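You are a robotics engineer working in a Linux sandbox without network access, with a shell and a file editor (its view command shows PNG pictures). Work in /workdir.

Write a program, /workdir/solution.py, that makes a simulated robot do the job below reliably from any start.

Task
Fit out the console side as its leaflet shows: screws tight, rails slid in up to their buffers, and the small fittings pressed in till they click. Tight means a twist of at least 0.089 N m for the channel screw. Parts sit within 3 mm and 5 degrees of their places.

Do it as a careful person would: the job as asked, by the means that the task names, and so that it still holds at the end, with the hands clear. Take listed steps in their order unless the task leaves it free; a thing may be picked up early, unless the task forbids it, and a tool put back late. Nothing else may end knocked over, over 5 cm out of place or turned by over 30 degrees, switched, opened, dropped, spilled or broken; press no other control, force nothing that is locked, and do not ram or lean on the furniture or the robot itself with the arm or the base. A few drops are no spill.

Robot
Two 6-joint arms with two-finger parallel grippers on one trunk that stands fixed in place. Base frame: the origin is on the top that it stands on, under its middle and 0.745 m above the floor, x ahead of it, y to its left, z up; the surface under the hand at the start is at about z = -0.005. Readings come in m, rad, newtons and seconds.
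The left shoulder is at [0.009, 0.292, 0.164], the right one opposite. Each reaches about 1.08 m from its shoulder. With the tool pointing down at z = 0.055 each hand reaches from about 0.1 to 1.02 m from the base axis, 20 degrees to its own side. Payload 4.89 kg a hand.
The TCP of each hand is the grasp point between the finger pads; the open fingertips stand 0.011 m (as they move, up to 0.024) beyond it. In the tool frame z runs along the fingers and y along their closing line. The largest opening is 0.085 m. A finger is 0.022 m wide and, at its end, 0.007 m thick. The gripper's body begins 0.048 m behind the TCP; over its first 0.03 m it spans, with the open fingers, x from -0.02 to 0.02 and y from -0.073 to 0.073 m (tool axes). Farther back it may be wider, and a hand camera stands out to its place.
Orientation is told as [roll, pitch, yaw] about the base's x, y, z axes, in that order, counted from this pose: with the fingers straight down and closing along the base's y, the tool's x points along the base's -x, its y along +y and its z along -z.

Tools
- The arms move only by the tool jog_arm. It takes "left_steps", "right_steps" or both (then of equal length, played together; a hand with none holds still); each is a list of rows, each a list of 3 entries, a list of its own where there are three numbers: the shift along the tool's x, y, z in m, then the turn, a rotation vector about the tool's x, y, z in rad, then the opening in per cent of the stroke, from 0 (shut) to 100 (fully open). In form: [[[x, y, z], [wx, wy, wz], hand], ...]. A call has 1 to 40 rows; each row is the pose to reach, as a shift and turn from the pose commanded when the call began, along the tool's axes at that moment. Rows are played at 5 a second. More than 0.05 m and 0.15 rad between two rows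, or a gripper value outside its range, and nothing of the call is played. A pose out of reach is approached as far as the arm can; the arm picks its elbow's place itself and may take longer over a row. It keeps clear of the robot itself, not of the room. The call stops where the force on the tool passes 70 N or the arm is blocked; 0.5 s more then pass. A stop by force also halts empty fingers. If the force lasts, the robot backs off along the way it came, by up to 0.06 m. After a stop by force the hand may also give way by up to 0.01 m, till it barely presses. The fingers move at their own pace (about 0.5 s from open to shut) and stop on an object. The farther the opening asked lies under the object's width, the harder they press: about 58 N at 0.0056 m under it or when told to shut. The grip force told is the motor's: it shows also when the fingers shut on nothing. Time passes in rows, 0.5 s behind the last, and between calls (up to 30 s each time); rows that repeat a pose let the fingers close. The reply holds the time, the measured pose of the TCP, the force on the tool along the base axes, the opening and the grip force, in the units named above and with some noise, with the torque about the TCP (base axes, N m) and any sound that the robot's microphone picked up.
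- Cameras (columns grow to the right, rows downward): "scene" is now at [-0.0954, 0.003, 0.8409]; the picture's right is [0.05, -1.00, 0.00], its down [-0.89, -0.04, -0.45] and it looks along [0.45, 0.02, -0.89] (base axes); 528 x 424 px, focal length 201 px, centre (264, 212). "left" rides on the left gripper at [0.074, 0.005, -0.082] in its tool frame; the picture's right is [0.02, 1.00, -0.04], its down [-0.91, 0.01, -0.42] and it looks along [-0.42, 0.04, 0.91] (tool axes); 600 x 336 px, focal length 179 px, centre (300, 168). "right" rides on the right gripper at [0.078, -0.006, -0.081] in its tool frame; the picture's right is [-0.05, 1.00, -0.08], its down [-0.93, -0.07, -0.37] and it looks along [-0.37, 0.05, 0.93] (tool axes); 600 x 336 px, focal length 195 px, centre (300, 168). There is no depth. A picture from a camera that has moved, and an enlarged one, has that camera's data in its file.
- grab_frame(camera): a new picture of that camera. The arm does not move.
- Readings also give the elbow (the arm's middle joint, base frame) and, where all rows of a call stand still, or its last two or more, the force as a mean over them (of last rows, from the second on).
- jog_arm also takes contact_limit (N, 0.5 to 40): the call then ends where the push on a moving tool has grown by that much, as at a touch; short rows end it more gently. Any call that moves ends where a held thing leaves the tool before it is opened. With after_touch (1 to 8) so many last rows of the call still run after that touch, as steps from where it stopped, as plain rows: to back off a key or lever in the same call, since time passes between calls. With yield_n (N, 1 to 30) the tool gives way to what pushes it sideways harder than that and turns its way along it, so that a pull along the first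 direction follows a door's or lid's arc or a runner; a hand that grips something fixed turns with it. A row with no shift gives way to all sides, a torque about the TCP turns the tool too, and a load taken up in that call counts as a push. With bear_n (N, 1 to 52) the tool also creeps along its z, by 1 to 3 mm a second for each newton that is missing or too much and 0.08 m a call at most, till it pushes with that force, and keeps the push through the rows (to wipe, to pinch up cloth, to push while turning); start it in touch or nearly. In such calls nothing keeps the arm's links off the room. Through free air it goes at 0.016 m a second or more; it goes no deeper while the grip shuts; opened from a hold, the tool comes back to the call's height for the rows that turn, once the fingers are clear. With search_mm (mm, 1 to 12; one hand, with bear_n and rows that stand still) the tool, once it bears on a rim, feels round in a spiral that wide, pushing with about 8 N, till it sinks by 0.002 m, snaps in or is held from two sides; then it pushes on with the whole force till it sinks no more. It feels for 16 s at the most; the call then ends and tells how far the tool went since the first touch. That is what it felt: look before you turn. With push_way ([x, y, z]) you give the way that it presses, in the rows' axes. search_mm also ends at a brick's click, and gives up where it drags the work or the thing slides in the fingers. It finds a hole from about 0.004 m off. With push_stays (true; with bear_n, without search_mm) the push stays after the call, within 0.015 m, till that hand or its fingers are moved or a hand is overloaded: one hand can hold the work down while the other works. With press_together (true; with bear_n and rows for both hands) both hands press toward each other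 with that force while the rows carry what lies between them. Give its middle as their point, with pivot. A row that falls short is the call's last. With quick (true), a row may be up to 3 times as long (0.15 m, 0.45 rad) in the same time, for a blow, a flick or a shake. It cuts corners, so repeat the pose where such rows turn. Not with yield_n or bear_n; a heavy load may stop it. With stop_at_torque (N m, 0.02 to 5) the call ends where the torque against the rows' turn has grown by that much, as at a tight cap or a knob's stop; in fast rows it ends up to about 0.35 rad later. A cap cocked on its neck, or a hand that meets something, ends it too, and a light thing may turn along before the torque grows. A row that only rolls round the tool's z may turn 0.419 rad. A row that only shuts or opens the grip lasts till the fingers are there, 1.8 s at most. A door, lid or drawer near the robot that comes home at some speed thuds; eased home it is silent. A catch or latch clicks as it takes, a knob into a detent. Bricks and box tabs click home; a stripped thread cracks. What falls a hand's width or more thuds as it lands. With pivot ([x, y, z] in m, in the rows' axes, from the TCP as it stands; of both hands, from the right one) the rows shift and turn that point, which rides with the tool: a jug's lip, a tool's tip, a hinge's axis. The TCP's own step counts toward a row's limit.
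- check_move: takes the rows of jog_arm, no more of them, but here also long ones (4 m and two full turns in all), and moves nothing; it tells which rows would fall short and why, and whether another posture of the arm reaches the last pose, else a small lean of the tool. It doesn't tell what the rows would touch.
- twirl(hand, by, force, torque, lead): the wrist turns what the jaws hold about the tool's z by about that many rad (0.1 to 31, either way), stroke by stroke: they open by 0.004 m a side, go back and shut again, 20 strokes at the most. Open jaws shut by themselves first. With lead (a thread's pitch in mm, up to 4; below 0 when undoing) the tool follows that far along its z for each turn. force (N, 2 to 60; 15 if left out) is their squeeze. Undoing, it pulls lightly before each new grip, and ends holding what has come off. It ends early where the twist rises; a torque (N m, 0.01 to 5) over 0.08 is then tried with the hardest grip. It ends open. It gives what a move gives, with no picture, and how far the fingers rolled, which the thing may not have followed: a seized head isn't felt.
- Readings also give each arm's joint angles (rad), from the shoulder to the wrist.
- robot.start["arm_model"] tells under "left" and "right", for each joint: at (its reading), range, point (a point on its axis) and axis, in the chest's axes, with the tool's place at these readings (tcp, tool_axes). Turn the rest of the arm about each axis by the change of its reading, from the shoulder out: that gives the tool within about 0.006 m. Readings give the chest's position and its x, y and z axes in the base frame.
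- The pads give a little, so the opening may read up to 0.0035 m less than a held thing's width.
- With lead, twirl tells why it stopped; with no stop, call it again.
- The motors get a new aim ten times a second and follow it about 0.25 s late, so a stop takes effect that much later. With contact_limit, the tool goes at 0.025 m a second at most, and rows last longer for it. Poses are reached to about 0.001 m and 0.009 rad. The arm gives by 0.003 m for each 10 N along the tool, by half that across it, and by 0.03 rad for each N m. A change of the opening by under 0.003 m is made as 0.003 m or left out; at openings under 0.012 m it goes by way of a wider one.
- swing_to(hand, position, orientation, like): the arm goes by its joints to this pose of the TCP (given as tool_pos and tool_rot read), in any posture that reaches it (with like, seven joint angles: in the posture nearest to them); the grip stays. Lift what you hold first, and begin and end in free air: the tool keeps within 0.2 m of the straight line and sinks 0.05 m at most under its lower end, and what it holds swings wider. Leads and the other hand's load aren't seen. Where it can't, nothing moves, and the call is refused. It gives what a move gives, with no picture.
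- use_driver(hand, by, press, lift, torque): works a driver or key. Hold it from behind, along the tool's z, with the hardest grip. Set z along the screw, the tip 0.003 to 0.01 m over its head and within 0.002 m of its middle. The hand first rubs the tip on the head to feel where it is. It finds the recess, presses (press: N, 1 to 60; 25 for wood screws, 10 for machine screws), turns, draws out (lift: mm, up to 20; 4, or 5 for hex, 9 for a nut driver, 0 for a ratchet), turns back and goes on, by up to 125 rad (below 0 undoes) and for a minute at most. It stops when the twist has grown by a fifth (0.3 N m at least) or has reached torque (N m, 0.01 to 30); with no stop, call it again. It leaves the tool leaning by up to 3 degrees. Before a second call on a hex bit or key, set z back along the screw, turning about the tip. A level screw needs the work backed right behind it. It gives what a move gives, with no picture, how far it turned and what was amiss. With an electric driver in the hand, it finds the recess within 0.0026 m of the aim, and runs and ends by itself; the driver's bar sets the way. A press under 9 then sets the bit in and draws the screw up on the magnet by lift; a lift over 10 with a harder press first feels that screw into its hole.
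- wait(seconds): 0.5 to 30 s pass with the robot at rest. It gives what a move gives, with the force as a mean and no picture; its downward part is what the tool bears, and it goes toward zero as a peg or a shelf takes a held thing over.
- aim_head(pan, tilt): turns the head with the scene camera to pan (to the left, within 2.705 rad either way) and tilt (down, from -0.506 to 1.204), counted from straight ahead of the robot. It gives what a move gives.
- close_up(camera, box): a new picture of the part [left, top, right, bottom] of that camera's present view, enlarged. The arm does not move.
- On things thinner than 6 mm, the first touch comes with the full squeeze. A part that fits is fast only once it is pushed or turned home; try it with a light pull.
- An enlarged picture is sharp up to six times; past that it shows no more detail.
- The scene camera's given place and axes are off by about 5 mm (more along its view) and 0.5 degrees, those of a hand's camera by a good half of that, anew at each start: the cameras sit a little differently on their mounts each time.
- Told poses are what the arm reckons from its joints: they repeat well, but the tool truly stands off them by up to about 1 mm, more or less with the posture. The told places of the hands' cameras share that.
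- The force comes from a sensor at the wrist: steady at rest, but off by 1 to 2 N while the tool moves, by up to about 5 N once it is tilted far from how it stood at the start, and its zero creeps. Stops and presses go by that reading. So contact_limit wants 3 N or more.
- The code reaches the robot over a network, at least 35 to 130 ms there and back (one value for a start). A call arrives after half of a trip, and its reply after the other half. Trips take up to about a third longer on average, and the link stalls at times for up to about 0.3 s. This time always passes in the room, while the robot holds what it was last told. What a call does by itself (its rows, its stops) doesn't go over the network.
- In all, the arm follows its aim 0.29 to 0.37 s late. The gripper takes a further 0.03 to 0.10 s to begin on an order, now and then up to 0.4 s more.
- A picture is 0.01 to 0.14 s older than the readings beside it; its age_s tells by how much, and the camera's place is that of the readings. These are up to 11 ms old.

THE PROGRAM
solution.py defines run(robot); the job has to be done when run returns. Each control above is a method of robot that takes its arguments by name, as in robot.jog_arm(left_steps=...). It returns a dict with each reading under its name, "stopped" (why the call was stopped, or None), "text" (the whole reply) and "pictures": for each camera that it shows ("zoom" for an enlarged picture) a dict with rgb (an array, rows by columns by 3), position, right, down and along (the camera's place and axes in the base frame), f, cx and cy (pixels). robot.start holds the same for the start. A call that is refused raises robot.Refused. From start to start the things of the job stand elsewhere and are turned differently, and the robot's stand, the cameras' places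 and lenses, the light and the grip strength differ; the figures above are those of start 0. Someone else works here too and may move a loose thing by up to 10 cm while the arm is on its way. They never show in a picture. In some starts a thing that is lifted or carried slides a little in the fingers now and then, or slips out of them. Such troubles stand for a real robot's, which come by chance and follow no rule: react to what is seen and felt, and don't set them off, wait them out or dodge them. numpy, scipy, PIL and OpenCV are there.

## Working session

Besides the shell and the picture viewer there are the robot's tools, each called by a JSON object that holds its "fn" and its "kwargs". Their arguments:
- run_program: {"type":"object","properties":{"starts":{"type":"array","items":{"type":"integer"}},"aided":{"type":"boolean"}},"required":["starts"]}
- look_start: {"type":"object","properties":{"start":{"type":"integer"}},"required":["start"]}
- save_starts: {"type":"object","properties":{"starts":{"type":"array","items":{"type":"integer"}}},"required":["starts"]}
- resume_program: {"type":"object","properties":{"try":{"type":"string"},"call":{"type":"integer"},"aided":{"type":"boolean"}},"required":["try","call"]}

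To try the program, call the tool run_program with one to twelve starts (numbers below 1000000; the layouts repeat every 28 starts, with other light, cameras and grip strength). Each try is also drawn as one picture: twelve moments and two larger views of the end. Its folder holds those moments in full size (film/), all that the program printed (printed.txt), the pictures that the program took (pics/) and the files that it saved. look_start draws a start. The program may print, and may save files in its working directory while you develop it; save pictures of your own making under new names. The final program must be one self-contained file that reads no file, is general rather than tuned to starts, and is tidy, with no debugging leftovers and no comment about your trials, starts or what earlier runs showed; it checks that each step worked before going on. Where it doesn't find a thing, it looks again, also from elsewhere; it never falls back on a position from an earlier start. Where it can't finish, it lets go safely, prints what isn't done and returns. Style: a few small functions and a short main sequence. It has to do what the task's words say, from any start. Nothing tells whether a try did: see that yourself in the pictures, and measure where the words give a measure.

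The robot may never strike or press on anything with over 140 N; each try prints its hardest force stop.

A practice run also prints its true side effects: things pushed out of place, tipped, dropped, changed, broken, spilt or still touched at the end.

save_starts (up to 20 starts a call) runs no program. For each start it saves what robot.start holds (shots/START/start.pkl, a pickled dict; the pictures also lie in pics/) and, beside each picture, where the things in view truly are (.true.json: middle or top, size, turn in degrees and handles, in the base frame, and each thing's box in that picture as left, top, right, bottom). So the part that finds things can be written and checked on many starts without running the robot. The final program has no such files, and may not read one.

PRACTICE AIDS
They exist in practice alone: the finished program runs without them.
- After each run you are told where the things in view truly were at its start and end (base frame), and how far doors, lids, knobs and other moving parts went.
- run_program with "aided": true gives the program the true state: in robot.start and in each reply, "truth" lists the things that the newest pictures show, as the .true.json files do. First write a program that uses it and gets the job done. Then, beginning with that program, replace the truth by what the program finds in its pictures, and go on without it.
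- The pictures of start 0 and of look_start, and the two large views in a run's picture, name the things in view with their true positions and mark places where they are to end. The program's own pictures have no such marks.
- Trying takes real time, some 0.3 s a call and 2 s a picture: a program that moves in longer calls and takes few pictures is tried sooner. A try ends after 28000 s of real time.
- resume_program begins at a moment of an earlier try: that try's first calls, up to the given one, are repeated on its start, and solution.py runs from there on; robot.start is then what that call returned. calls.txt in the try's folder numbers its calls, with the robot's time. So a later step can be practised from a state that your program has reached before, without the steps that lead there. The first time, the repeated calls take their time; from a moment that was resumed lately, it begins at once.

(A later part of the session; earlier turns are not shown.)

```bash
cd /workdir && cat src/a_base.py src/b_panel.py
```

```text
"""Fits out the console side: channels, screws, buffers, rails, catches, clips, dowels.

Poses are 4 x 4 matrices in the base frame. Lengths are in millimetres, save at the robot's interface.
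"""
import dataclasses
import itertools

import cv2
import numpy as np
from scipy.optimize import least_squares
from scipy.spatial import ConvexHull
from scipy.spatial.transform import Rotation


class Trouble(Exception):
    """A step did not work out."""


# ---------------------------------------------------------------- geometry

def shift(x=0.0, y=0.0, z=0.0):
    pose = np.eye(4)
    pose[:3, 3] = x, y, z
    return pose


def turn(x=0.0, y=0.0, z=0.0):
    """A turn by a rotation vector in degrees."""
    pose = np.eye(4)
    pose[:3, :3] = cv2.Rodrigues(np.radians([x, y, z]))[0]
    return pose


def from_six(six):
    return shift(*six[:3]) @ turn(*six[3:])


def to_six(pose):
    return np.r_[pose[:3, 3], Rotation.from_matrix(pose[:3, :3]).as_rotvec(degrees=True)]


def apply(pose, points):
    return np.asarray(points, float) @ pose[:3, :3].T + pose[:3, 3]


def gap(a, b):
    """Distance and angle between two poses."""
    six = to_six(inv(a) @ b)
    return norm(six[:3]), norm(six[3:])


def heading(pose):
    return np.degrees(np.arctan2(pose[1, 0], pose[0, 0]))


def at_height(pose, z):
    return shift(z=z - pose[2, 3]) @ pose


inv, norm = np.linalg.inv, np.linalg.norm
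DOWN = np.diag([-1.0, 1.0, -1.0, 1.0])  # the tool pointing down, its camera on the -x side


# ---------------------------------------------------------------- pictures

class View:
    """A picture with the pose of its camera."""

    def __init__(self, picture, correction=np.eye(4), white=1.0, screens=()):
        self.rgb = (np.asarray(picture["rgb"]) / white).astype(np.float32)
        self.screens = list(screens)  # solids that may hide a part of a thing
        self.f = picture["f"]
        self.centre = np.array([picture["cx"], picture["cy"]]) - 0.5
        self.size = np.array(self.rgb.shape[1::-1])
        axes = np.column_stack([picture[k] for k in ("right", "down", "along")])
        self.told = shift(*1000 * np.asarray(picture["position"]))
        self.told[:3, :3] = Rotation.from_matrix(axes).as_matrix()
        self.pose = self.told @ correction

    def project(self, points):
        local = apply(inv(self.pose), points)
        return self.centre + self.f * local[..., :2] / np.maximum(local[..., 2:], 1.0)

    def on_level(self, pixels, z):
        """Where the rays through the pixels meet the level z."""
        flat = (np.asarray(pixels) - self.centre) / self.f
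        rays = flat @ self.pose[:3, :2].T + self.pose[:3, 2]
        return self.pose[:3, 3] + rays * (z - self.pose[2, 3]) / np.minimum(rays[..., 2:], -1e-3)

    def sample(self, image, pixels):
        """The values at the pixels of an image that has the picture's size."""
        rows = np.float32(pixels).reshape(-1, pixels.shape[-2], 2)
        values = cv2.remap(image, rows, None, cv2.INTER_LINEAR, borderMode=cv2.BORDER_REPLICATE)
        return values.reshape(pixels.shape[:-1] + image.shape[2:])

    def shows(self, pixels, margin=2):
        return np.all((pixels >= margin) & (pixels <= self.size - 1 - margin), axis=-1)

    def box_round(self, points, margin):
        """The box to enlarge so that it shows the points, six times at the most."""
        pixels = np.clip(self.project(points).reshape(-1, 2), 0, self.size)
        low, high = pixels.min(0) - margin, pixels.max(0) + margin
        half = self.size * np.clip(((high - low) / self.size).max(), 1 / 6, 0.98) / 2
        middle = np.clip((low + high) / 2, half, self.size - half)
        return [int(round(v)) for v in (*(middle - half), *(middle + half))]


# ---------------------------------------------------------------- hands

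STROKE = 85.0
SHOULDER = np.array([60.0, 420.0, 164.0])  # on the left arm's first axis


def tip_reach(width):
    """How far the fingertips stand beyond the TCP at this opening."""
    return np.sqrt(57.15 ** 2 - (width / 2 - 5.5) ** 2) - 33.15


class Hand:
    """One arm with its gripper and its camera."""

    def __init__(self, robot, name):
        self.robot, self.name, self.side = robot, name, 1 if name == "left" else -1
        self.reply = robot.start
        self.aim = self.pose
        self.opening = STROKE
        self.wide = View(robot.start["pictures"][name])
        self.mount = inv(self.pose) @ self.wide.told
        self.correction, self.white = np.eye(4), 1.0
        self.panel = None  # as this arm reckons it
        self.load = None  # the thing held, with its pose in the tool's frame
        self.clicked = False

    def read(self, what):
        return np.asarray(self.reply[f"{self.name}_{what}"], float)

    @property
    def pose(self):
        pose = shift(*1000 * self.read("tool_pos"))
        pose[:3, :3] = Rotation.from_euler("xyz", self.read("tool_rot")).as_matrix()
        return pose @ DOWN

    @property
    def width(self):
        return 1000 * float(self.read("gripper_width"))

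    @property
    def load_pose(self):
        return self.pose @ self.load.pose

    def with_load_at(self, pose):
        return pose @ inv(self.load.pose)

    def row(self, pose):
        six = to_six(inv(self.aim) @ pose)
        return [(six[:3] / 1000).tolist(), np.radians(six[3:]).tolist(), 100 * self.opening / STROKE]

    def reaches(self, *poses):
        """Whether the arm can go through the poses without meeting the robot itself or a joint's end."""
        try:
            text = self.robot.check_move(**{f"{self.name}_steps": [self.row(pose) for pose in poses]})["text"]
        except self.robot.Refused:
            return False
        return "every row is in reach" in text

    def jog(self, *poses, step=35.0, rows=0, **options):
        """Goes through the poses and stays for some rows. Tells why it stopped early, if it did."""
        path = []
        for start, end in zip((self.aim,) + poses, poses):
            six = to_six(inv(start) @ end)
            count = int(max(norm(six[:3]) / step, norm(six[3:]) / 8) + 0.99)
            path += [start @ from_six(six * (k + 1) / count) for k in range(count)]
        path += [poses[-1]] * max(rows, 1 - len(path))
        for k in range(0, len(path), 40):
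            part = path[k:k + 40]
            self.reply = self.robot.jog_arm(**{f"{self.name}_steps": [self.row(pose) for pose in part]}, **options)
            self.aim = self.pose if self.reply["stopped"] or "bear_n" in options else part[-1]
            self.clicked |= "snap" in self.reply["text"]
            if self.reply["stopped"]:
                break
        return self.reply["stopped"]

    def move(self, *poses, step=35.0, rows=0):
        """Goes through the poses in free air."""
        for _ in range(3):
            if self.jog(*poses, step=step, rows=rows):
                raise Trouble(f"the {self.name} arm was {self.reply['stopped']}")
            distance, angle = gap(poses[-1], self.pose)
            if distance < 2 and angle < 1:
                return
            self.aim, poses = self.pose, poses[-1:]
            if norm(self.read("contact_force")) > 14:
                break
        raise Trouble(f"the {self.name} arm does not get to its aim")

    def lift(self, height, step=35.0):
        self.move(shift(z=height) @ self.aim, step=step)

    def bear(self, force, *poses, **options):
        """Bears down with a force in newtons, aiming a little inward since the arm gives outward under it."""
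        out = complex(*self.pose[:2, 3] - SHOULDER[:2] * (1, self.side))
        inward = -0.18 * np.exp(1j * (np.angle(out) + self.side * np.arcsin(134 / abs(out))))
        way = np.array([inward.real, inward.imag, -1]) @ self.aim[:3, :3]
        return self.jog(*poses, bear_n=force, push_way=(way / norm(way)).tolist(), **options)

    def feel_for_hole(self, reach):
        """Rubs the load round on what it touches. Tells whether it is in a hole then."""
        return "sank" in str(self.bear(10, self.aim, rows=2, search_mm=reach))

    def press(self, *forces):
        """Presses straight down with one force after the other, till something clicks."""
        spot = self.pose[:2, 3]
        for force in forces:
            if not self.clicked:
                astray = self.pose[:2, 3] - spot - 0.15 * self.read("contact_force")[:2]
                self.bear(force, shift(*-astray * (norm(astray) > 0.5)) @ self.aim, rows=6)

    def settle(self):
        self.reply = self.robot.wait(seconds=0.5)

    def grip(self, opening):
        self.opening = float(np.clip(opening, 0, STROKE))
        self.jog(self.aim, rows=2)

    def look(self, points, margin):
        """A picture from the hand's camera, enlarged round the points."""
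        self.wide.pose = self.pose @ self.mount @ self.correction
        picture = self.robot.close_up(camera=self.name, box=self.wide.box_round(points, margin))["pictures"]["zoom"]
        return View(picture, self.correction, self.white, finger_solids(self.pose, self.width))


# ---------------------------------------------------------------- the panel
# Its frame lies in the middle of its top face, with x toward the edge that takes the clips.

LANES = (-45.0, 45.0)
DOWEL_HOLES = [(x, y) for y in (107.0, -107.0) for x in (-110.0, 0.0, 110.0)]
PEG_X, SCREW_X, CLIP_X = (-131.0, 64.0), (-91.0, 24.0), 131.0
HOLES = np.array([(x, y, 0.0) for x, y in DOWEL_HOLES]
                 + [(x, y, 0.0) for y in LANES for x in PEG_X + SCREW_X]
                 + [(CLIP_X, y + side, 0.0) for y in LANES for side in (-10, 10)])
PANEL_TOP = 42.0  # over the bench


def dark_spots(view):
    """The middles of the dark spots that have bright ground all round them."""
    grey = view.rgb.mean(2)
    ground = cv2.morphologyEx(cv2.GaussianBlur(grey, (0, 0), 1.0), cv2.MORPH_CLOSE, np.ones((31, 31)))
    dark = (grey < 0.75 * ground) & (ground > 0.7 * np.percentile(grey, 98))
    _, labels, boxes, _ = cv2.connectedComponentsWithStats(dark.astype(np.uint8))
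    spots = []
    for label, (x, y, w, h, area) in enumerate(boxes):
        if area < max(3, 0.4 * w * h) or not view.shows(np.array([[x, y], [x + w, y + h]]), 6).all():
            continue
        window = np.s_[y - 6:y + h + 6, x - 6:x + w + 6]
        away = cv2.distanceTransform((labels[window] != label).astype(np.uint8), cv2.DIST_L2, 3)
        ring = grey[window][(away > 2.5) & (away < 5)]
        weight = np.clip(1.86 - 2 * grey[window] / np.median(ring), 0, 1) * (away < 2.5)
        if np.percentile(ring, 2) > 0.8 * np.median(ring) and weight.sum() > 1:
            rows, columns = np.mgrid[window]
            spots.append([np.average(columns, weights=weight), np.average(rows, weights=weight)])
    return np.reshape(spots, (-1, 2))


def match_pattern(pattern, points, tolerance, stretch):
    """Lays a flat pattern over the points. Gives the indices of the pairs that meet, in both."""
    model, seen = pattern[:, 0] + 1j * pattern[:, 1], points[:, 0] + 1j * points[:, 1]
    first, second = np.nonzero(~np.eye(len(seen), dtype=bool))
    best, pairs = 0.0, (np.zeros(0, int), np.zeros(0, int))
    for a, b in itertools.combinations(model, 2):
        factor = (seen[second] - seen[first]) / (b - a)
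        fits = abs(abs(factor) - 1) < stretch
        if abs(b - a) < 60 or not fits.any():
            continue
        laid = seen[first[fits], None] + factor[fits, None] * (model - a)
        misses = abs(laid[:, :, None] - seen)
        scores = np.clip(1 - (misses.min(2) / tolerance) ** 2, 0, 1).sum(1)
        if scores.max() > best:
            best, miss = scores.max(), misses[scores.argmax()]
            met = np.flatnonzero(miss.min(1) < tolerance)
            pairs = met, miss.argmin(1)[met]
    return pairs


def lay_flat(pattern, points):
    """The level pose that brings the pattern's points nearest to the given ones."""
    a, b = (pattern - pattern.mean(0)) @ [1, 1j, 0], (points - points.mean(0)) @ [1, 1j, 0]
    return shift(*points.mean(0)) @ turn(z=np.angle(np.vdot(a, b), deg=True)) @ shift(*-pattern.mean(0))


def panel_holes(view, z):
    """The panel's holes that the view shows, in the panel's frame, and their pixels."""
    spots = dark_spots(view)[:80]
    holes, seen = match_pattern(HOLES, view.on_level(spots, z), 3.0, 0.1)
    return HOLES[holes], spots[seen]


def white_of(view, panel):
    white = np.median(view.sample(view.rgb, view.project(apply(panel, 0.5 * HOLES))), axis=0)
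    return white / white.mean()


def find_panel(robot):
    """The panel's rough pose and its white in enlarged pictures, from the head camera."""
    z = PANEL_TOP - 5
    for pan in (None, 0.0, 0.5, -0.5):
        if pan is not None:
            robot.aim_head(pan=pan, tilt=1.1)
        wide = View(robot.grab_frame(camera="scene")["pictures"]["scene"])
        places = np.array([(x, y, z) for x in range(200, 520, 20) for y in range(-300, 320, 20)], float)
        square = np.array([(x, y, 0) for x in range(-100, 101, 25) for y in range(-125, 126, 25)])
        pixels = wide.project(places[:, None] + square).astype(np.float32)
        whiteness = cv2.remap(wide.rgb.min(2), pixels, None, cv2.INTER_LINEAR).mean(1)
        box = wide.box_round(places[whiteness.argmax()] + 1.4 * square, 2)
        view = View(robot.close_up(camera="scene", box=box)["pictures"]["zoom"])
        holes, pixels = panel_holes(view, z)
        if len(holes) >= 11:
            stretch = np.sqrt(view.on_level(pixels, z).var(0).sum() / holes.var(0).sum())
            panel = lay_flat(holes, view.on_level(pixels, view.pose[2, 3] + (z - view.pose[2, 3]) / stretch))
            return panel, white_of(view, panel)
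    raise Trouble("the console side is not to be seen")


def calibrate(hand, panel):
    """Views the panel's holes from several sides, to correct the hand's camera and the panel's pose."""
    sightings, mounts = [], []
    for x, y, z, roll, pitch, yaw in ((60, 0, 150, 0, 0, 0), (0, -30, 90, 0, 0, 80), (10, 0, 85, 22, 0, 30),
                                      (0, 0, 85, 0, -20, 0), (30, 0, 90, 0, 20, 0), (10, 0, 85, -22, 0, -30),
                                      (0, 30, 90, 0, 0, -80), (20, 0, 60, 0, 0, 0)):
        hand.move(shift(*panel[:3, 3] + (x, y, z)) @ turn(roll, pitch) @ turn(z=yaw) @ DOWN)
        hand.settle()
        view = View(hand.robot.grab_frame(camera=hand.name)["pictures"][hand.name])
        holes, pixels = panel_holes(view, panel[2, 3])
        mounts.append(to_six(inv(hand.mount) @ inv(hand.pose) @ view.told))
        if len(holes) >= 6 and gap(lay_flat(holes, view.on_level(pixels, panel[2, 3])), panel)[1] < 5:
            sightings.append((view, holes, pixels))
    if len(sightings) < 5:
        raise Trouble(f"the {hand.name} camera does not make out the panel's holes")

    def misses(x):
        errors = [x[:3] / 30, x[3:6] / 3]
        for view, holes, pixels in sightings:
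            view.pose = view.told @ from_six(x[:6])
            errors.append((view.project(apply(panel @ shift(*x[6:9]) @ turn(z=x[9]), holes)) - pixels).ravel())
        return np.concatenate(errors)

    x = least_squares(misses, least_squares(misses, np.zeros(10), loss="soft_l1").x, loss="cauchy", f_scale=0.4).x
    hand.correction = from_six(x[:6])
    hand.mount = hand.mount @ from_six(np.mean(mounts, axis=0))
    hand.panel = panel @ shift(*x[6:9]) @ turn(z=x[9])
```

```bash
cd /workdir && cat src/c_parts.py src/d_sight.py src/f_room.py
```

```text
# ---------------------------------------------------------------- the things and their places

def box(x, y, z):
    """The corners of a box. Each side is a span, or a length centred on zero."""
    return np.array(list(itertools.product(*(s if np.ndim(s) else (-s / 2, s / 2) for s in (x, y, z)))), float)


def rod(diameter, z, x=0.0):
    rim = diameter / 2 * np.exp(2j * np.pi * np.arange(16) / 16)
    return np.array([(x + p.real, p.imag, level) for p in rim for level in z])


def planes_of(solid):
    return np.unique(ConvexHull(solid).equations.round(6), axis=0)


def edge_points(solid):
    """Points along the edges of a convex solid, each with the direction of its edge."""
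    planes = planes_of(solid)
    on_plane = abs(solid @ planes[:, :3].T + planes[:, 3]) < 1e-3
    points = []
    for a, b in itertools.combinations(range(len(solid)), 2):
        if (on_plane[a] & on_plane[b]).sum() >= 2:
            edge = solid[b] - solid[a]
            count = max(1, round(min(norm(edge) / 1.2, 2 * np.sqrt(norm(edge)))))
            points += [(solid[a] + edge * (k + 0.5) / count, edge / norm(edge)) for k in range(count)]
    return points


@dataclasses.dataclass(eq=False)
class Kind:
    """A kind of thing, made of convex solids. Its frame has z up and x along it; the fingers close along y."""
    name: str
    solids: list
    tint: tuple  # its shares of red, green and blue under white light, in per cent
    plain: float  # the clearness of its edges in plain view
    turns: tuple = (0,)  # the turns about z that leave it as it is
    width: float = 0.0  # between the fingers
    tips: float = 0.0  # the level of the fingertips
    spots: tuple = (0,)  # where along x it may be held, the best first
    entry: float = 0.0  # how far it goes into its seat
    sunk: float = 0.0  # how far its origin lies under the top of the tray
    leans: tuple = (0, 10, -10, 20, -20, 30, -30, 38, -38, 45, -45)  # of the tool that holds it

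    def __post_init__(self):
        corners = np.vstack(self.solids)
        self.bounds = corners.min(0), corners.max(0)
        self.corners = corners[ConvexHull(corners).vertices]
        self.middle = np.mean(self.bounds, axis=0)
        self.long = np.ptp(corners[:, 0]) > 100
        self.boxes = [(solid.min(0), solid.max(0)) for solid in self.solids if np.ptp(solid[:, 2]) > 0.3]
        self.planes = [planes_of(solid) for solid in self.solids]
        self.marks = [k for k, solid in enumerate(self.solids) if np.ptp(solid[:, 2]) < 0.3]
        edges = np.array([point for solid in self.solids for point in edge_points(solid)])
        crosswise = abs(edges[:, 1, np.ptp(corners, axis=0).argmax()]) < 0.9
        self.edges = np.repeat(edges, 1 + 2 * crosswise * (np.ptp(corners, axis=0).max() > 100), axis=0)


def both_sides(*solids):
    return [solid * (1, side, 1) for solid in solids for side in (1, -1)]


ROUND = tuple(range(0, 360, 30))
CHANNEL = Kind("channel", [box(250, 45, (0, 2.5)), box((122.5, 125), 45, (0, 13.5)), rod(4.6, (2.5, 10), 113),
                           rod(5, (2.4, 2.6), -70), rod(5, (2.4, 2.6), 45),
                           *both_sides(box(250, (20, 22.5), (0, 13.5)), box((-125, 103), (16, 22.5), (11, 13.5)),
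                                       box((-110, -9), (10.5, 13), (2.4, 2.6)), box((0, 101), (10.5, 13), (2.4, 2.6)))],
               (30, 32, 38), 0.3, width=45, tips=3, spots=(10, 30, 50, 70, 85, 100, -20), entry=6)
RAIL = Kind("rail", [box(228, 27, (7.5, 12.3)), box((-114, -111.5), 20, (12.3, 26)), box((-65, -35), 7.5, (12.2, 12.4)),
                     *(box((x - 5.5, x + 5.5), 4.2, (12.2, 12.4)) for x in (-94, 6, 46, 91)),
                     np.vstack([box((-114, 102), 38, (0, 7.5)), box((113, 114), 30, (2, 5.5))[4:]])],
            (32, 33, 35), 0.45, width=38, tips=1, spots=(-15, -35, -55, 5))
SCREW = Kind("screw", [rod(8.8, (12.2, 15.7)), rod(4.6, (0.3, 6)), rod(4.6, (6, 12.2)), rod(5.6, (15.6, 15.8))],
             (20, 32, 48), 0.33, ROUND, width=9, tips=10, entry=2.5, sunk=6)
BUFFER = Kind("buffer", [box(15.5, 25.7, (0.2, 20.8))], (17, 30, 53), 0.9, (0, 180), width=26, tips=12.5, entry=8)
CATCH = Kind("catch", [box(43.5, 11.8, (0.2, 9.3)), box((-21.8, -10.2), 11.8, (9.3, 13.6))],
             (64, 19, 17), 0.9, width=12, tips=2, spots=(0, -6, 6), entry=4)
CLIP = Kind("clip", [box(33.6, 15.8, (0.2, 8.5)), *both_sides(box(33.6, (2.1, 7.9), (8.5, 17.8)))],
            (48, 30, 22), 0.7, (0, 180), width=16, tips=6, entry=8)
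DOWEL = Kind("dowel", [np.vstack([rod(7.9, (12, z)), rod(6.2, (end,))]) for z, end in ((1, 0), (29, 30))],
             (42, 33, 25), 0.38, ROUND, width=8, tips=18, entry=12, sunk=12)
DRIVER = Kind("driver", [box(40, 40, (112, 219.5)), box(11, 2.6, (221.4, 221.6)), box(2.6, 11, (221.4, 221.6))],
              (21, 52, 27), 0.5, (0, 90, 180, 270), width=42, tips=173, entry=64, leans=(0,))
BIT = Kind("bit", [rod(6.3, (22, 70)), rod(5.6, (7, 22)), np.vstack([rod(5.6, (7,)), rod(2, (0,))])], (33, 33, 34), 0.4, ROUND)
STAND = Kind("tool stand", [box((-137.5, 52.5), 70, (-6, 64)), rod(28, (80, 190), -85)], (45, 34, 21), 0.4)
LEAFLET = Kind("leaflet", [box(420, (0, 2), (0, 297))], (36, 34, 30), 0.4)

TRAY_TOP, RACK_TOP = 16 - PANEL_TOP, 9 - PANEL_TOP
CHANNEL_FLOOR = 2.5
SEATS = {
    CHANNEL: [shift(-21, y) for y in LANES],
    SCREW: [shift(x, y) for y in LANES for x in SCREW_X],
    BUFFER: [shift(92, y, CHANNEL_FLOOR) for y in LANES],
    RAIL: [shift(-30, y, CHANNEL_FLOOR) for y in LANES],
    CATCH: [shift(-80, y, CHANNEL_FLOOR + 12) for y in LANES],
    CLIP: [shift(CLIP_X, y) @ turn(z=90) for y in LANES],
    DOWEL: [shift(x, y, -DOWEL.entry) for x, y in DOWEL_HOLES],
}


# ---------------------------------------------------------------- finding things in pictures

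WOOD = (40, 33, 27)


def finger_solids(tool, opening):
    half, tip = opening / 2 + 0.3, tip_reach(opening)
    solids = both_sides(box(22, (half, half + 6), (tip - 37, tip)),
                        box(15, (half + 6, half + 13), (tip - 40, tip - 7)),
                        np.vstack([box(38, (half + 1, half + 20), (tip - 45, tip - 38)),
                                   box(40, (6, 70), (-90, tip - 75))]))
    return [planes_of(solid) @ inv(tool) for solid in solids + [box(60, 80, (-130, -72))]]


def likeness(kind, rgb):
    """How well each pixel has the kind's tint, from 0 to 1."""
    tint = 100 * (rgb + 1) / (rgb + 1).sum(-1, keepdims=True)
    slack = max(6.0, 0.55 * norm(np.subtract(kind.tint, WOOD)))
    return 1 / (1 + (((tint - np.float32(kind.tint)) ** 2).sum(-1) / np.float32(slack ** 2)) ** 3)


def first_hits(solids, eye, rays):
    """For each ray: how far it gets, and the solid and the face's normal that it meets there."""
    depth, index, normal = np.full(len(rays), 1e6), np.full(len(rays), -1), np.zeros((len(rays), 3))
    for k, planes in enumerate(solids):
        slope = rays @ planes[:, :3].T + 1e-12
        ways = -(planes[:, :3] @ eye + planes[:, 3]) / slope
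        ways_in = np.where(slope < 0, ways, -np.inf)
        way_in = ways_in.max(1)
        hit = (way_in > 0) & (way_in < np.minimum(depth, np.where(slope > 0, ways, np.inf).min(1)))
        depth[hit], index[hit], normal[hit] = way_in[hit], k, planes[ways_in.argmax(1)[hit], :3]
    return depth, index, normal


class Trace:
    """The edges that a thing should show in a view, to be laid against the picture at a scale in mm."""

    def __init__(self, kind, pose, view, scale):
        eye, (points, tangents) = apply(inv(pose), view.pose[:3, 3]), kind.edges.transpose(1, 0, 2)
        distance = norm(points - eye, axis=1)
        across = np.cross(points - eye, tangents)
        across /= norm(across, axis=1, keepdims=True)
        solids = kind.planes + [planes @ pose for planes in view.screens]
        depth, index, normal = map(np.array, zip(*(
            first_hits(solids, eye, (points + way * across - eye) / distance[:, None]) for way in (0.12, -0.12))))
        on_thing = (index >= 0) & (index < len(kind.planes))
        edge = (((normal[0] * normal[1]).sum(1) < 0.8) | (abs(depth[0] - depth[1]) > 2)
                | (np.isin(index, kind.marks).sum(0) == 1))
        seen = (edge & on_thing.any(0) & (abs(depth.min(0) - distance) < 2)
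                & view.shows(view.project(apply(pose, points)), 3))
        self.view, self.points, self.across = view, points[seen], across[seen]
        self.bare = np.mean((index.min(0) < len(kind.planes)) | (depth.min(0) > distance - 2))
        self.inside = (1.0 * on_thing[0] - on_thing[1])[seen]  # 1 or -1 on the outline, by the side the thing is on
        step = max(1.0, scale * view.f / distance.mean())
        self.scale = step * distance.mean() / view.f
        offsets = view.project(apply(pose, self.points + self.across)) - view.project(apply(pose, self.points))
        self.offsets = step * offsets / norm(offsets, axis=1, keepdims=True)
        vivid = 2 * view.rgb - view.rgb.mean(2, keepdims=True)
        tinted = likeness(kind, cv2.GaussianBlur(view.rgb, (0, 0), 0.8))
        self.image = cv2.GaussianBlur(np.dstack([vivid, tinted]), (0, 0), 0.6 * step)

    def evidence(self, poses):
        """For each pose and edge point: how plain the edge is there, and how well the tint ends there."""
        pixels = self.view.project(self.points @ poses[:, :3, :3].transpose(0, 2, 1) + poses[:, None, :3, 3])
        a, b = (self.view.sample(self.image, pixels + way * self.offsets) for way in (1, -1))
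        contrast = abs(a - b)[..., :3].sum(-1) / ((a + b)[..., :3].sum(-1) + 90)
        return contrast / (contrast + 0.08), (a - b)[..., 3] * self.inside


def fit(kind, views, guess, frame, spread):
    """Lays a thing's edges on the views. It may be off the guess by `spread` (mm, degrees) in the frame's axes.

    Gives its pose, and how clearly it shows there: about 1 where it is in plain view.
    """
    free = np.diag(spread)[np.flatnonzero(spread)]

    def poses(errors):
        six = errors @ free
        moves = np.tile(np.eye(4), (len(six), 1, 1))
        moves[:, :3, 3], moves[:, :3, :3] = six[:, :3], Rotation.from_rotvec(six[:, 3:], degrees=True).as_matrix()
        return frame @ moves @ inv(frame) @ guess

    def best_of(errors):
        scores = np.hstack([sum(trace.evidence(poses(errors))) for trace in traces]).mean(1)
        return errors[np.argmax(scores - 0.004 * (errors ** 2).sum(1) - (abs(errors) > 2.5).sum(1))]

    error, units = np.zeros(len(free)), np.eye(len(free))
    reach = max(0.8, min(max(spread[:3]), 0.3 * np.median(np.ptp(kind.bounds, axis=0)), 30))
    for scale in np.geomspace(reach, 0.35, 5):
        pose = poses(error[None])[0]
        traces = [trace for trace in (Trace(kind, pose, view, scale) for view in views) if len(trace.points) > 8]
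        if not traces:
            return guess, 0.0
        if scale == reach:
            error = best_of(np.random.default_rng(0).normal(0, 0.7, (400, len(free))))
        slopes = np.vstack([np.transpose([((apply(inv(pose) @ moved, trace.points) - trace.points) * trace.across).sum(1)
                                          for moved in poses(error + 0.01 * units)]) / trace.scale
                            for trace in traces]) / 0.01
        for way in 2 * list(np.linalg.svd(slopes, full_matrices=False)[2]):
            step = min(0.1, 0.25 / (abs(slopes @ way).max() + 1e-6))
            error = best_of(error + np.arange(-20, 21)[:, None] * step * way)
    pose = poses(error[None])[0]
    return pose, clearness(traces, pose) / kind.plain


def clearest(results):
    return max(results, key=lambda result: result[1], default=(None, 0.0))


def refit(kind, views, guess, frame, near, far):
    """A fit within the spread `near`, unless one within the spread `far` is much clearer."""
    close, wide = (fit(kind, views, guess, frame, spread) for spread in (near, far))
    if wide[1] < close[1] + 0.1:
        return close
    return clearest([wide, fit(kind, views, wide[0], frame, np.multiply(far, 0.4))])


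def clearness(traces, pose):
    """How much better the edges lie on the pictures at this pose than a little beside it."""
    gains = []
    for trace in traces:
        beside = [shift(*6 * trace.scale * trace.view.pose[:3, :2] @ (np.cos(a), np.sin(a)))
                  for a in np.arange(8) * np.pi / 4]
        edges, tints = trace.evidence(np.array([np.eye(4)] + beside) @ pose)
        inner = trace.view.project(apply(pose, 0.7 * trace.points + 0.3 * trace.points.mean(0)))
        tinted = min(1.0, 1.5 * trace.view.sample(trace.image, inner)[:, 3].mean())
        gains.append(tinted * min(1.0, 3 * trace.bare) * ((edges + tints)[0] - np.median((edges + tints)[1:], axis=0)))
    return float(np.concatenate(gains).mean())


def standing_out(rgb):
    """How much each pixel differs from those round it, from 0 to 1."""
    ground = cv2.medianBlur(np.clip(rgb, 0, 255).astype(np.uint8), 41).astype(np.float32)
    contrast = abs(rgb - ground).sum(2) / ((rgb + ground).sum(2) + 30)
    return contrast / (contrast + 0.08)


def colours_at(view, places):
    return view.sample(cv2.GaussianBlur(view.rgb, (0, 0), 0.8), view.project(places))


def in_sight(view, places):
    eye = view.pose[:3, 3]
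    free = first_hits(view.screens, eye, (places - eye).reshape(-1, 3))[0] > 0.85
    return view.shows(view.project(places)) & free.reshape(places.shape[:-1])


def relief(views, places, level):
    """How plainly something at the places rises over the ground: two views then show the ground behind it differently."""
    signs = []
    for view in views:
        behind = view.on_level(view.project(places), level)
        a, b = (colours_at(other, behind) for other in views)
        signs.append(standing_out(a - b + np.median(b)) * np.all([in_sight(other, behind) for other in views], axis=0))
    return np.min(signs, axis=0)


def likely_places(kind, views, panel, ground, size, count):
    """Frames on the ground where the pictures look most like a thing of this kind and size, with scores."""
    cell, level = min(size[:2]) / 8, panel[2, 3] + ground[1][2]
    rim = apply(inv(panel), views[0].on_level(views[0].size * [(0, 0), (0, 1), (1, 0), (1, 1)], level))
    low, high = np.clip([rim.min(0), rim.max(0)], *np.clip(ground, -620, 620))[:, :2]
    x, y = np.meshgrid(*(np.arange(a - 8 * cell, b + 8 * cell, cell) for a, b in zip(low, high)))
    places = apply(panel, np.dstack([x, y, 0 * x + ground[1][2] + size[2] / 2]))
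    signs = likeness(kind, colours_at(views[0], places)) * in_sight(views[0], places)
    if kind.turns == ROUND:
        signs = (0.5 + 0.5 * signs) * relief(views, places, level)
    elif not kind.long:
        signs *= standing_out(colours_at(views[0], places))
    yaws, scores = np.arange(0, 180, 4 if kind.long else 15), []
    half = int(norm(size[:2]) / 2 / cell) + 4
    grid = cell * (np.arange(-half, half + 1) + 1j * np.arange(-half, half + 1)[:, None])
    for yaw in yaws:
        local = grid * np.exp(-1j * np.radians(yaw))
        beyond = np.maximum(abs(local.real) - size[0] / 2, abs(local.imag) - size[1] / 2) / cell
        inner, ring = beyond <= 0, (beyond > 0) & (beyond < 3.5)
        scores.append(cv2.filter2D(signs, -1, inner / inner.sum() - ring / ring.sum(), borderType=cv2.BORDER_CONSTANT))
    best, yaw = np.max(scores, axis=0), yaws[np.argmax(scores, axis=0)]
    peaks = map(tuple, np.argwhere((best > 0.08) & (best == cv2.dilate(best, np.ones((11, 11))))))
    return [(panel @ shift(x[peak], y[peak], ground[1][2]) @ turn(z=yaw[peak]), best[peak])
            for peak in sorted(peaks, key=lambda peak: -best[peak])[:count]]


def find(kind, views, panel, ground, rest, count):
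    """Poses, with their clearness, at which the thing may lie in the posture `rest` on a box in the panel's frame."""
    corners = apply(rest, kind.corners)
    low, high = np.maximum(corners.min(0), (-1e3, -1e3, 0)), corners.max(0)
    size, upright = high - low, rest[2, 2] > 0.9
    turns = [a for a in range(0, 360, 90 if max(size[:2]) < 2 * min(size[:2]) else 180)
             if not (a and upright and (a in kind.turns or a - 90 in kind.turns[1:]))]
    found = []
    for place, score in likely_places(kind, views, panel @ shift(z=low[2]), ground, size, count):
        ray = place[:3, 3] - views[0].pose[:3, 3]
        slack = 3 + size[:2] / 15 + 0.4 * size[2] * norm(ray[:2]) / -ray[2]
        spread = (2, 2, 0, 0, 0, 0) if upright and kind.turns == ROUND else (*slack, 0, 0, 0, 4 if kind.long else 20)
        centred = shift(*-(low + high)[:2] / 2, -low[2]) @ rest
        pose, clear = clearest(fit(kind, views, place @ turn(z=a) @ centred, place @ turn(z=a), spread) for a in turns)
        found.append((pose, min(clear, 2.5 * score) if kind.turns == ROUND else clear))
    return found


# ---------------------------------------------------------------- the arms in the room

def arm_shape(side, tool, opening):
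    """The arm and its hand as balls (x, y, z, radius), and the spare to the ends of its reach in mm."""
    base, axis = SHOULDER * (1, side, 1), tool[:3, 2]
    wrist = tool[:3, 3] - 242 * axis
    radius = norm((wrist - base)[:2])
    pan = np.arctan2(*(wrist - base)[1::-1]) + side * np.arcsin(134 / max(radius, 134))
    out, left = np.array([np.cos(pan), np.sin(pan), 0]), np.array([-np.sin(pan), np.cos(pan), 0])
    inward, back = -side * left, np.cross(left, axis)
    back /= norm(back)
    forearm_end = wrist + 100 * back - 127 * inward
    span = complex((forearm_end - base) @ out, forearm_end[2] - base[2])
    lift = np.angle(span) + np.arccos(min((425 ** 2 - 392 ** 2 + abs(span) ** 2) / (850 * abs(span)), 1))
    elbow = base + 425 * (np.cos(lift) * out + (0, 0, np.sin(lift))) + 7 * inward
    arm = [(*elbow, 48), (*elbow + 20 * inward, 65), (*forearm_end - 20 * inward, 52), (*wrist + 50 * back, 50)]
    arm += [(*forearm_end + way * inward, 52) for way in (30, 80, 127)]
    arm += [(*forearm_end + share * (elbow - forearm_end), 48) for share in (0.15, 0.3, 0.45)]
    half, tip = opening / 2, tip_reach(opening)
    finger = [(x, half + y, tip - z, r) for x in (-7, 7) for y, z, r in ((3, 3.5, 3.5), (6, 13, 7), (6, 25, 8))]
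    finger += [(0, half + 9, tip - 38, 13), (0, half + 16, tip - 53, 16), (0, 0.6 * half + 36, tip - 70, 17),
               (0, 0.2 * half + 52, tip - 85, 18), (0, 35, -90, 25)]
    hand = np.array([(x, way * y, z, r) for x, y, z, r in finger for way in (1, -1)]
                    + [(0, 0, z, 47) for z in (-100, -140, -190, -242)] + [(84, 0, -92, 32), (50, 0, -120, 30)])
    roll = np.degrees(np.arccos(np.clip(back @ tool[:3, 0], -1, 1)))
    spare = min(800 - abs(span), radius - 190, 168 - roll)
    return np.vstack([arm, np.c_[apply(tool, hand[:, :3]), hand[:, 3]]]), spare


@dataclasses.dataclass(eq=False)
class Thing:
    kind: Kind
    pose: np.ndarray
    fitted: bool = False
    margin: float = 0.0  # to be kept round it


class Room:
    """The workplace round the panel, and the things seen in it."""

    FIXTURES = {"bench": ((-2000, -2000, -500), (2000, 2000, -PANEL_TOP)),
                "side wall": ((600, -2000, -500), (2000, 2000, 2000)),
                "back wall": ((-2000, 430, -500), (2000, 2000, 2000)),
                "jig": ((-170, -140, -500), (170, 140, -8)),
                "panel": ((-150, -120, -500), (150, 120, 0)),
                "tray": ((195, -140, -500), (435, 40, TRAY_TOP))}

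    def __init__(self, panel):
        self.panel, self.things = panel, []
        self.dismissed = []  # things that are no longer there, or were not at a closer look

    def loose(self, kind):
        return [thing for thing in self.things if thing.kind is kind and not thing.fitted]

    def dismiss(self, thing):
        self.things.remove(thing)
        self.dismissed.append(thing)

    def look(self, hand, points, margin=12):
        view = hand.look(points, margin)
        view.screens += [planes_of(box(*np.transpose(self.FIXTURES[name]))) @ inv(self.panel) for name in ("panel", "tray")]
        view.screens += [planes_of(box(*np.transpose(solid))) @ inv(thing.pose) for thing in self.things
                         if thing.fitted and thing.kind is CHANNEL for solid in CHANNEL.boxes]
        return view

    def clearance(self, balls, without=None):
        """How far the balls keep off everything but the one thing."""
        blocks = [(self.panel, *bounds) for bounds in self.FIXTURES.values()]
        blocks += [(thing.pose, low - thing.margin, high + thing.margin)
                   for thing in self.things if thing is not without for low, high in thing.kind.boxes]
        poses, low, high = (np.array(column, float) for column in zip(*blocks))
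        local = (balls[:, :3] - poses[:, None, :3, 3]) @ poses[:, :3, :3]
        outside = np.maximum(low[:, None] - local, local - high[:, None])
        return (norm(np.maximum(outside, 0), axis=2) + np.minimum(outside.max(2), 0) - balls[:, 3]).min()

    def spare(self, hand, tool, opening, without=None):
        balls, reach = arm_shape(hand.side, tool, opening)
        return min(reach, self.clearance(balls, without))

    def spare_along(self, hand, path):
        """The least room on the way, against what its ends have."""
        poses = [a @ from_six(share * to_six(inv(a) @ b)) for a, b in zip([hand.aim] + path, path)
                 for share in np.linspace(0, 1, 2 + int(gap(a, b)[0] / 20 + gap(a, b)[1] / 10))]
        checks = [[self.spare(hand, pose, max(hand.width, hand.opening)) for pose in poses]]
        if hand.load:
            points = hand.load.kind.edges[::8, 0]
            checks.append([self.clearance(np.c_[apply(pose @ hand.load.pose, points), np.full(len(points), 12)])
                           for pose in poses])
        return min(min(spares) - min(0, spares[0], spares[-1]) for spares in checks)

    def way(self, hand, goal, level=75.0):
        """A free way to the goal, if there is one, with the TCP at least `level` over the panel in between."""
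        ways = []
        for height in self.panel[2, 3] + level + np.array([0, 50, 120, 220]):
            first, last = (at_height(pose, max(pose[2, 3], height)) for pose in (hand.aim, goal))
            middle = shift(*self.panel[:2, 3], max(height, (first[2, 3] + last[2, 3]) / 2))
            as_first, as_last = (middle @ shift(*-pose[:3, 3]) @ pose for pose in (first, last))
            neutral = middle @ turn(z=-45 * hand.side) @ DOWN
            ways += [[first, *via, last, goal] for via in ([], [as_first, as_last], [as_first, neutral, as_last])]
        return next((way for way in ways if self.spare_along(hand, way) > -1 and hand.reaches(*way)), None)

    def travel(self, hand, goal, level=75.0, step=35.0):
        way = self.way(hand, goal, level)
        if not way:
            raise Trouble(f"the {hand.name} arm has no free way")
        hand.move(*way, step=step, rows=3)

    def face(self, hand, target, distance, tilts=(0, 15, 30), yaws=(0, -45, -90, 45, -135, 90)):
        """Brings the hand's camera before the target at one of the tilts and yaws. Tells whether it could."""
        for tilt, yaw, slant in itertools.product(tilts, yaws, (10, 22)):
            camera = shift(*target) @ turn(z=yaw * hand.side) @ turn(y=-tilt) @ shift(z=distance)
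            tool = camera @ turn(y=slant) @ DOWN @ shift(*-hand.mount[:3, 3])
            way = self.spare(hand, tool, hand.opening) > 3 and self.way(hand, tool)
            if way:
                hand.move(*way, rows=3)
                return True
        return False
```

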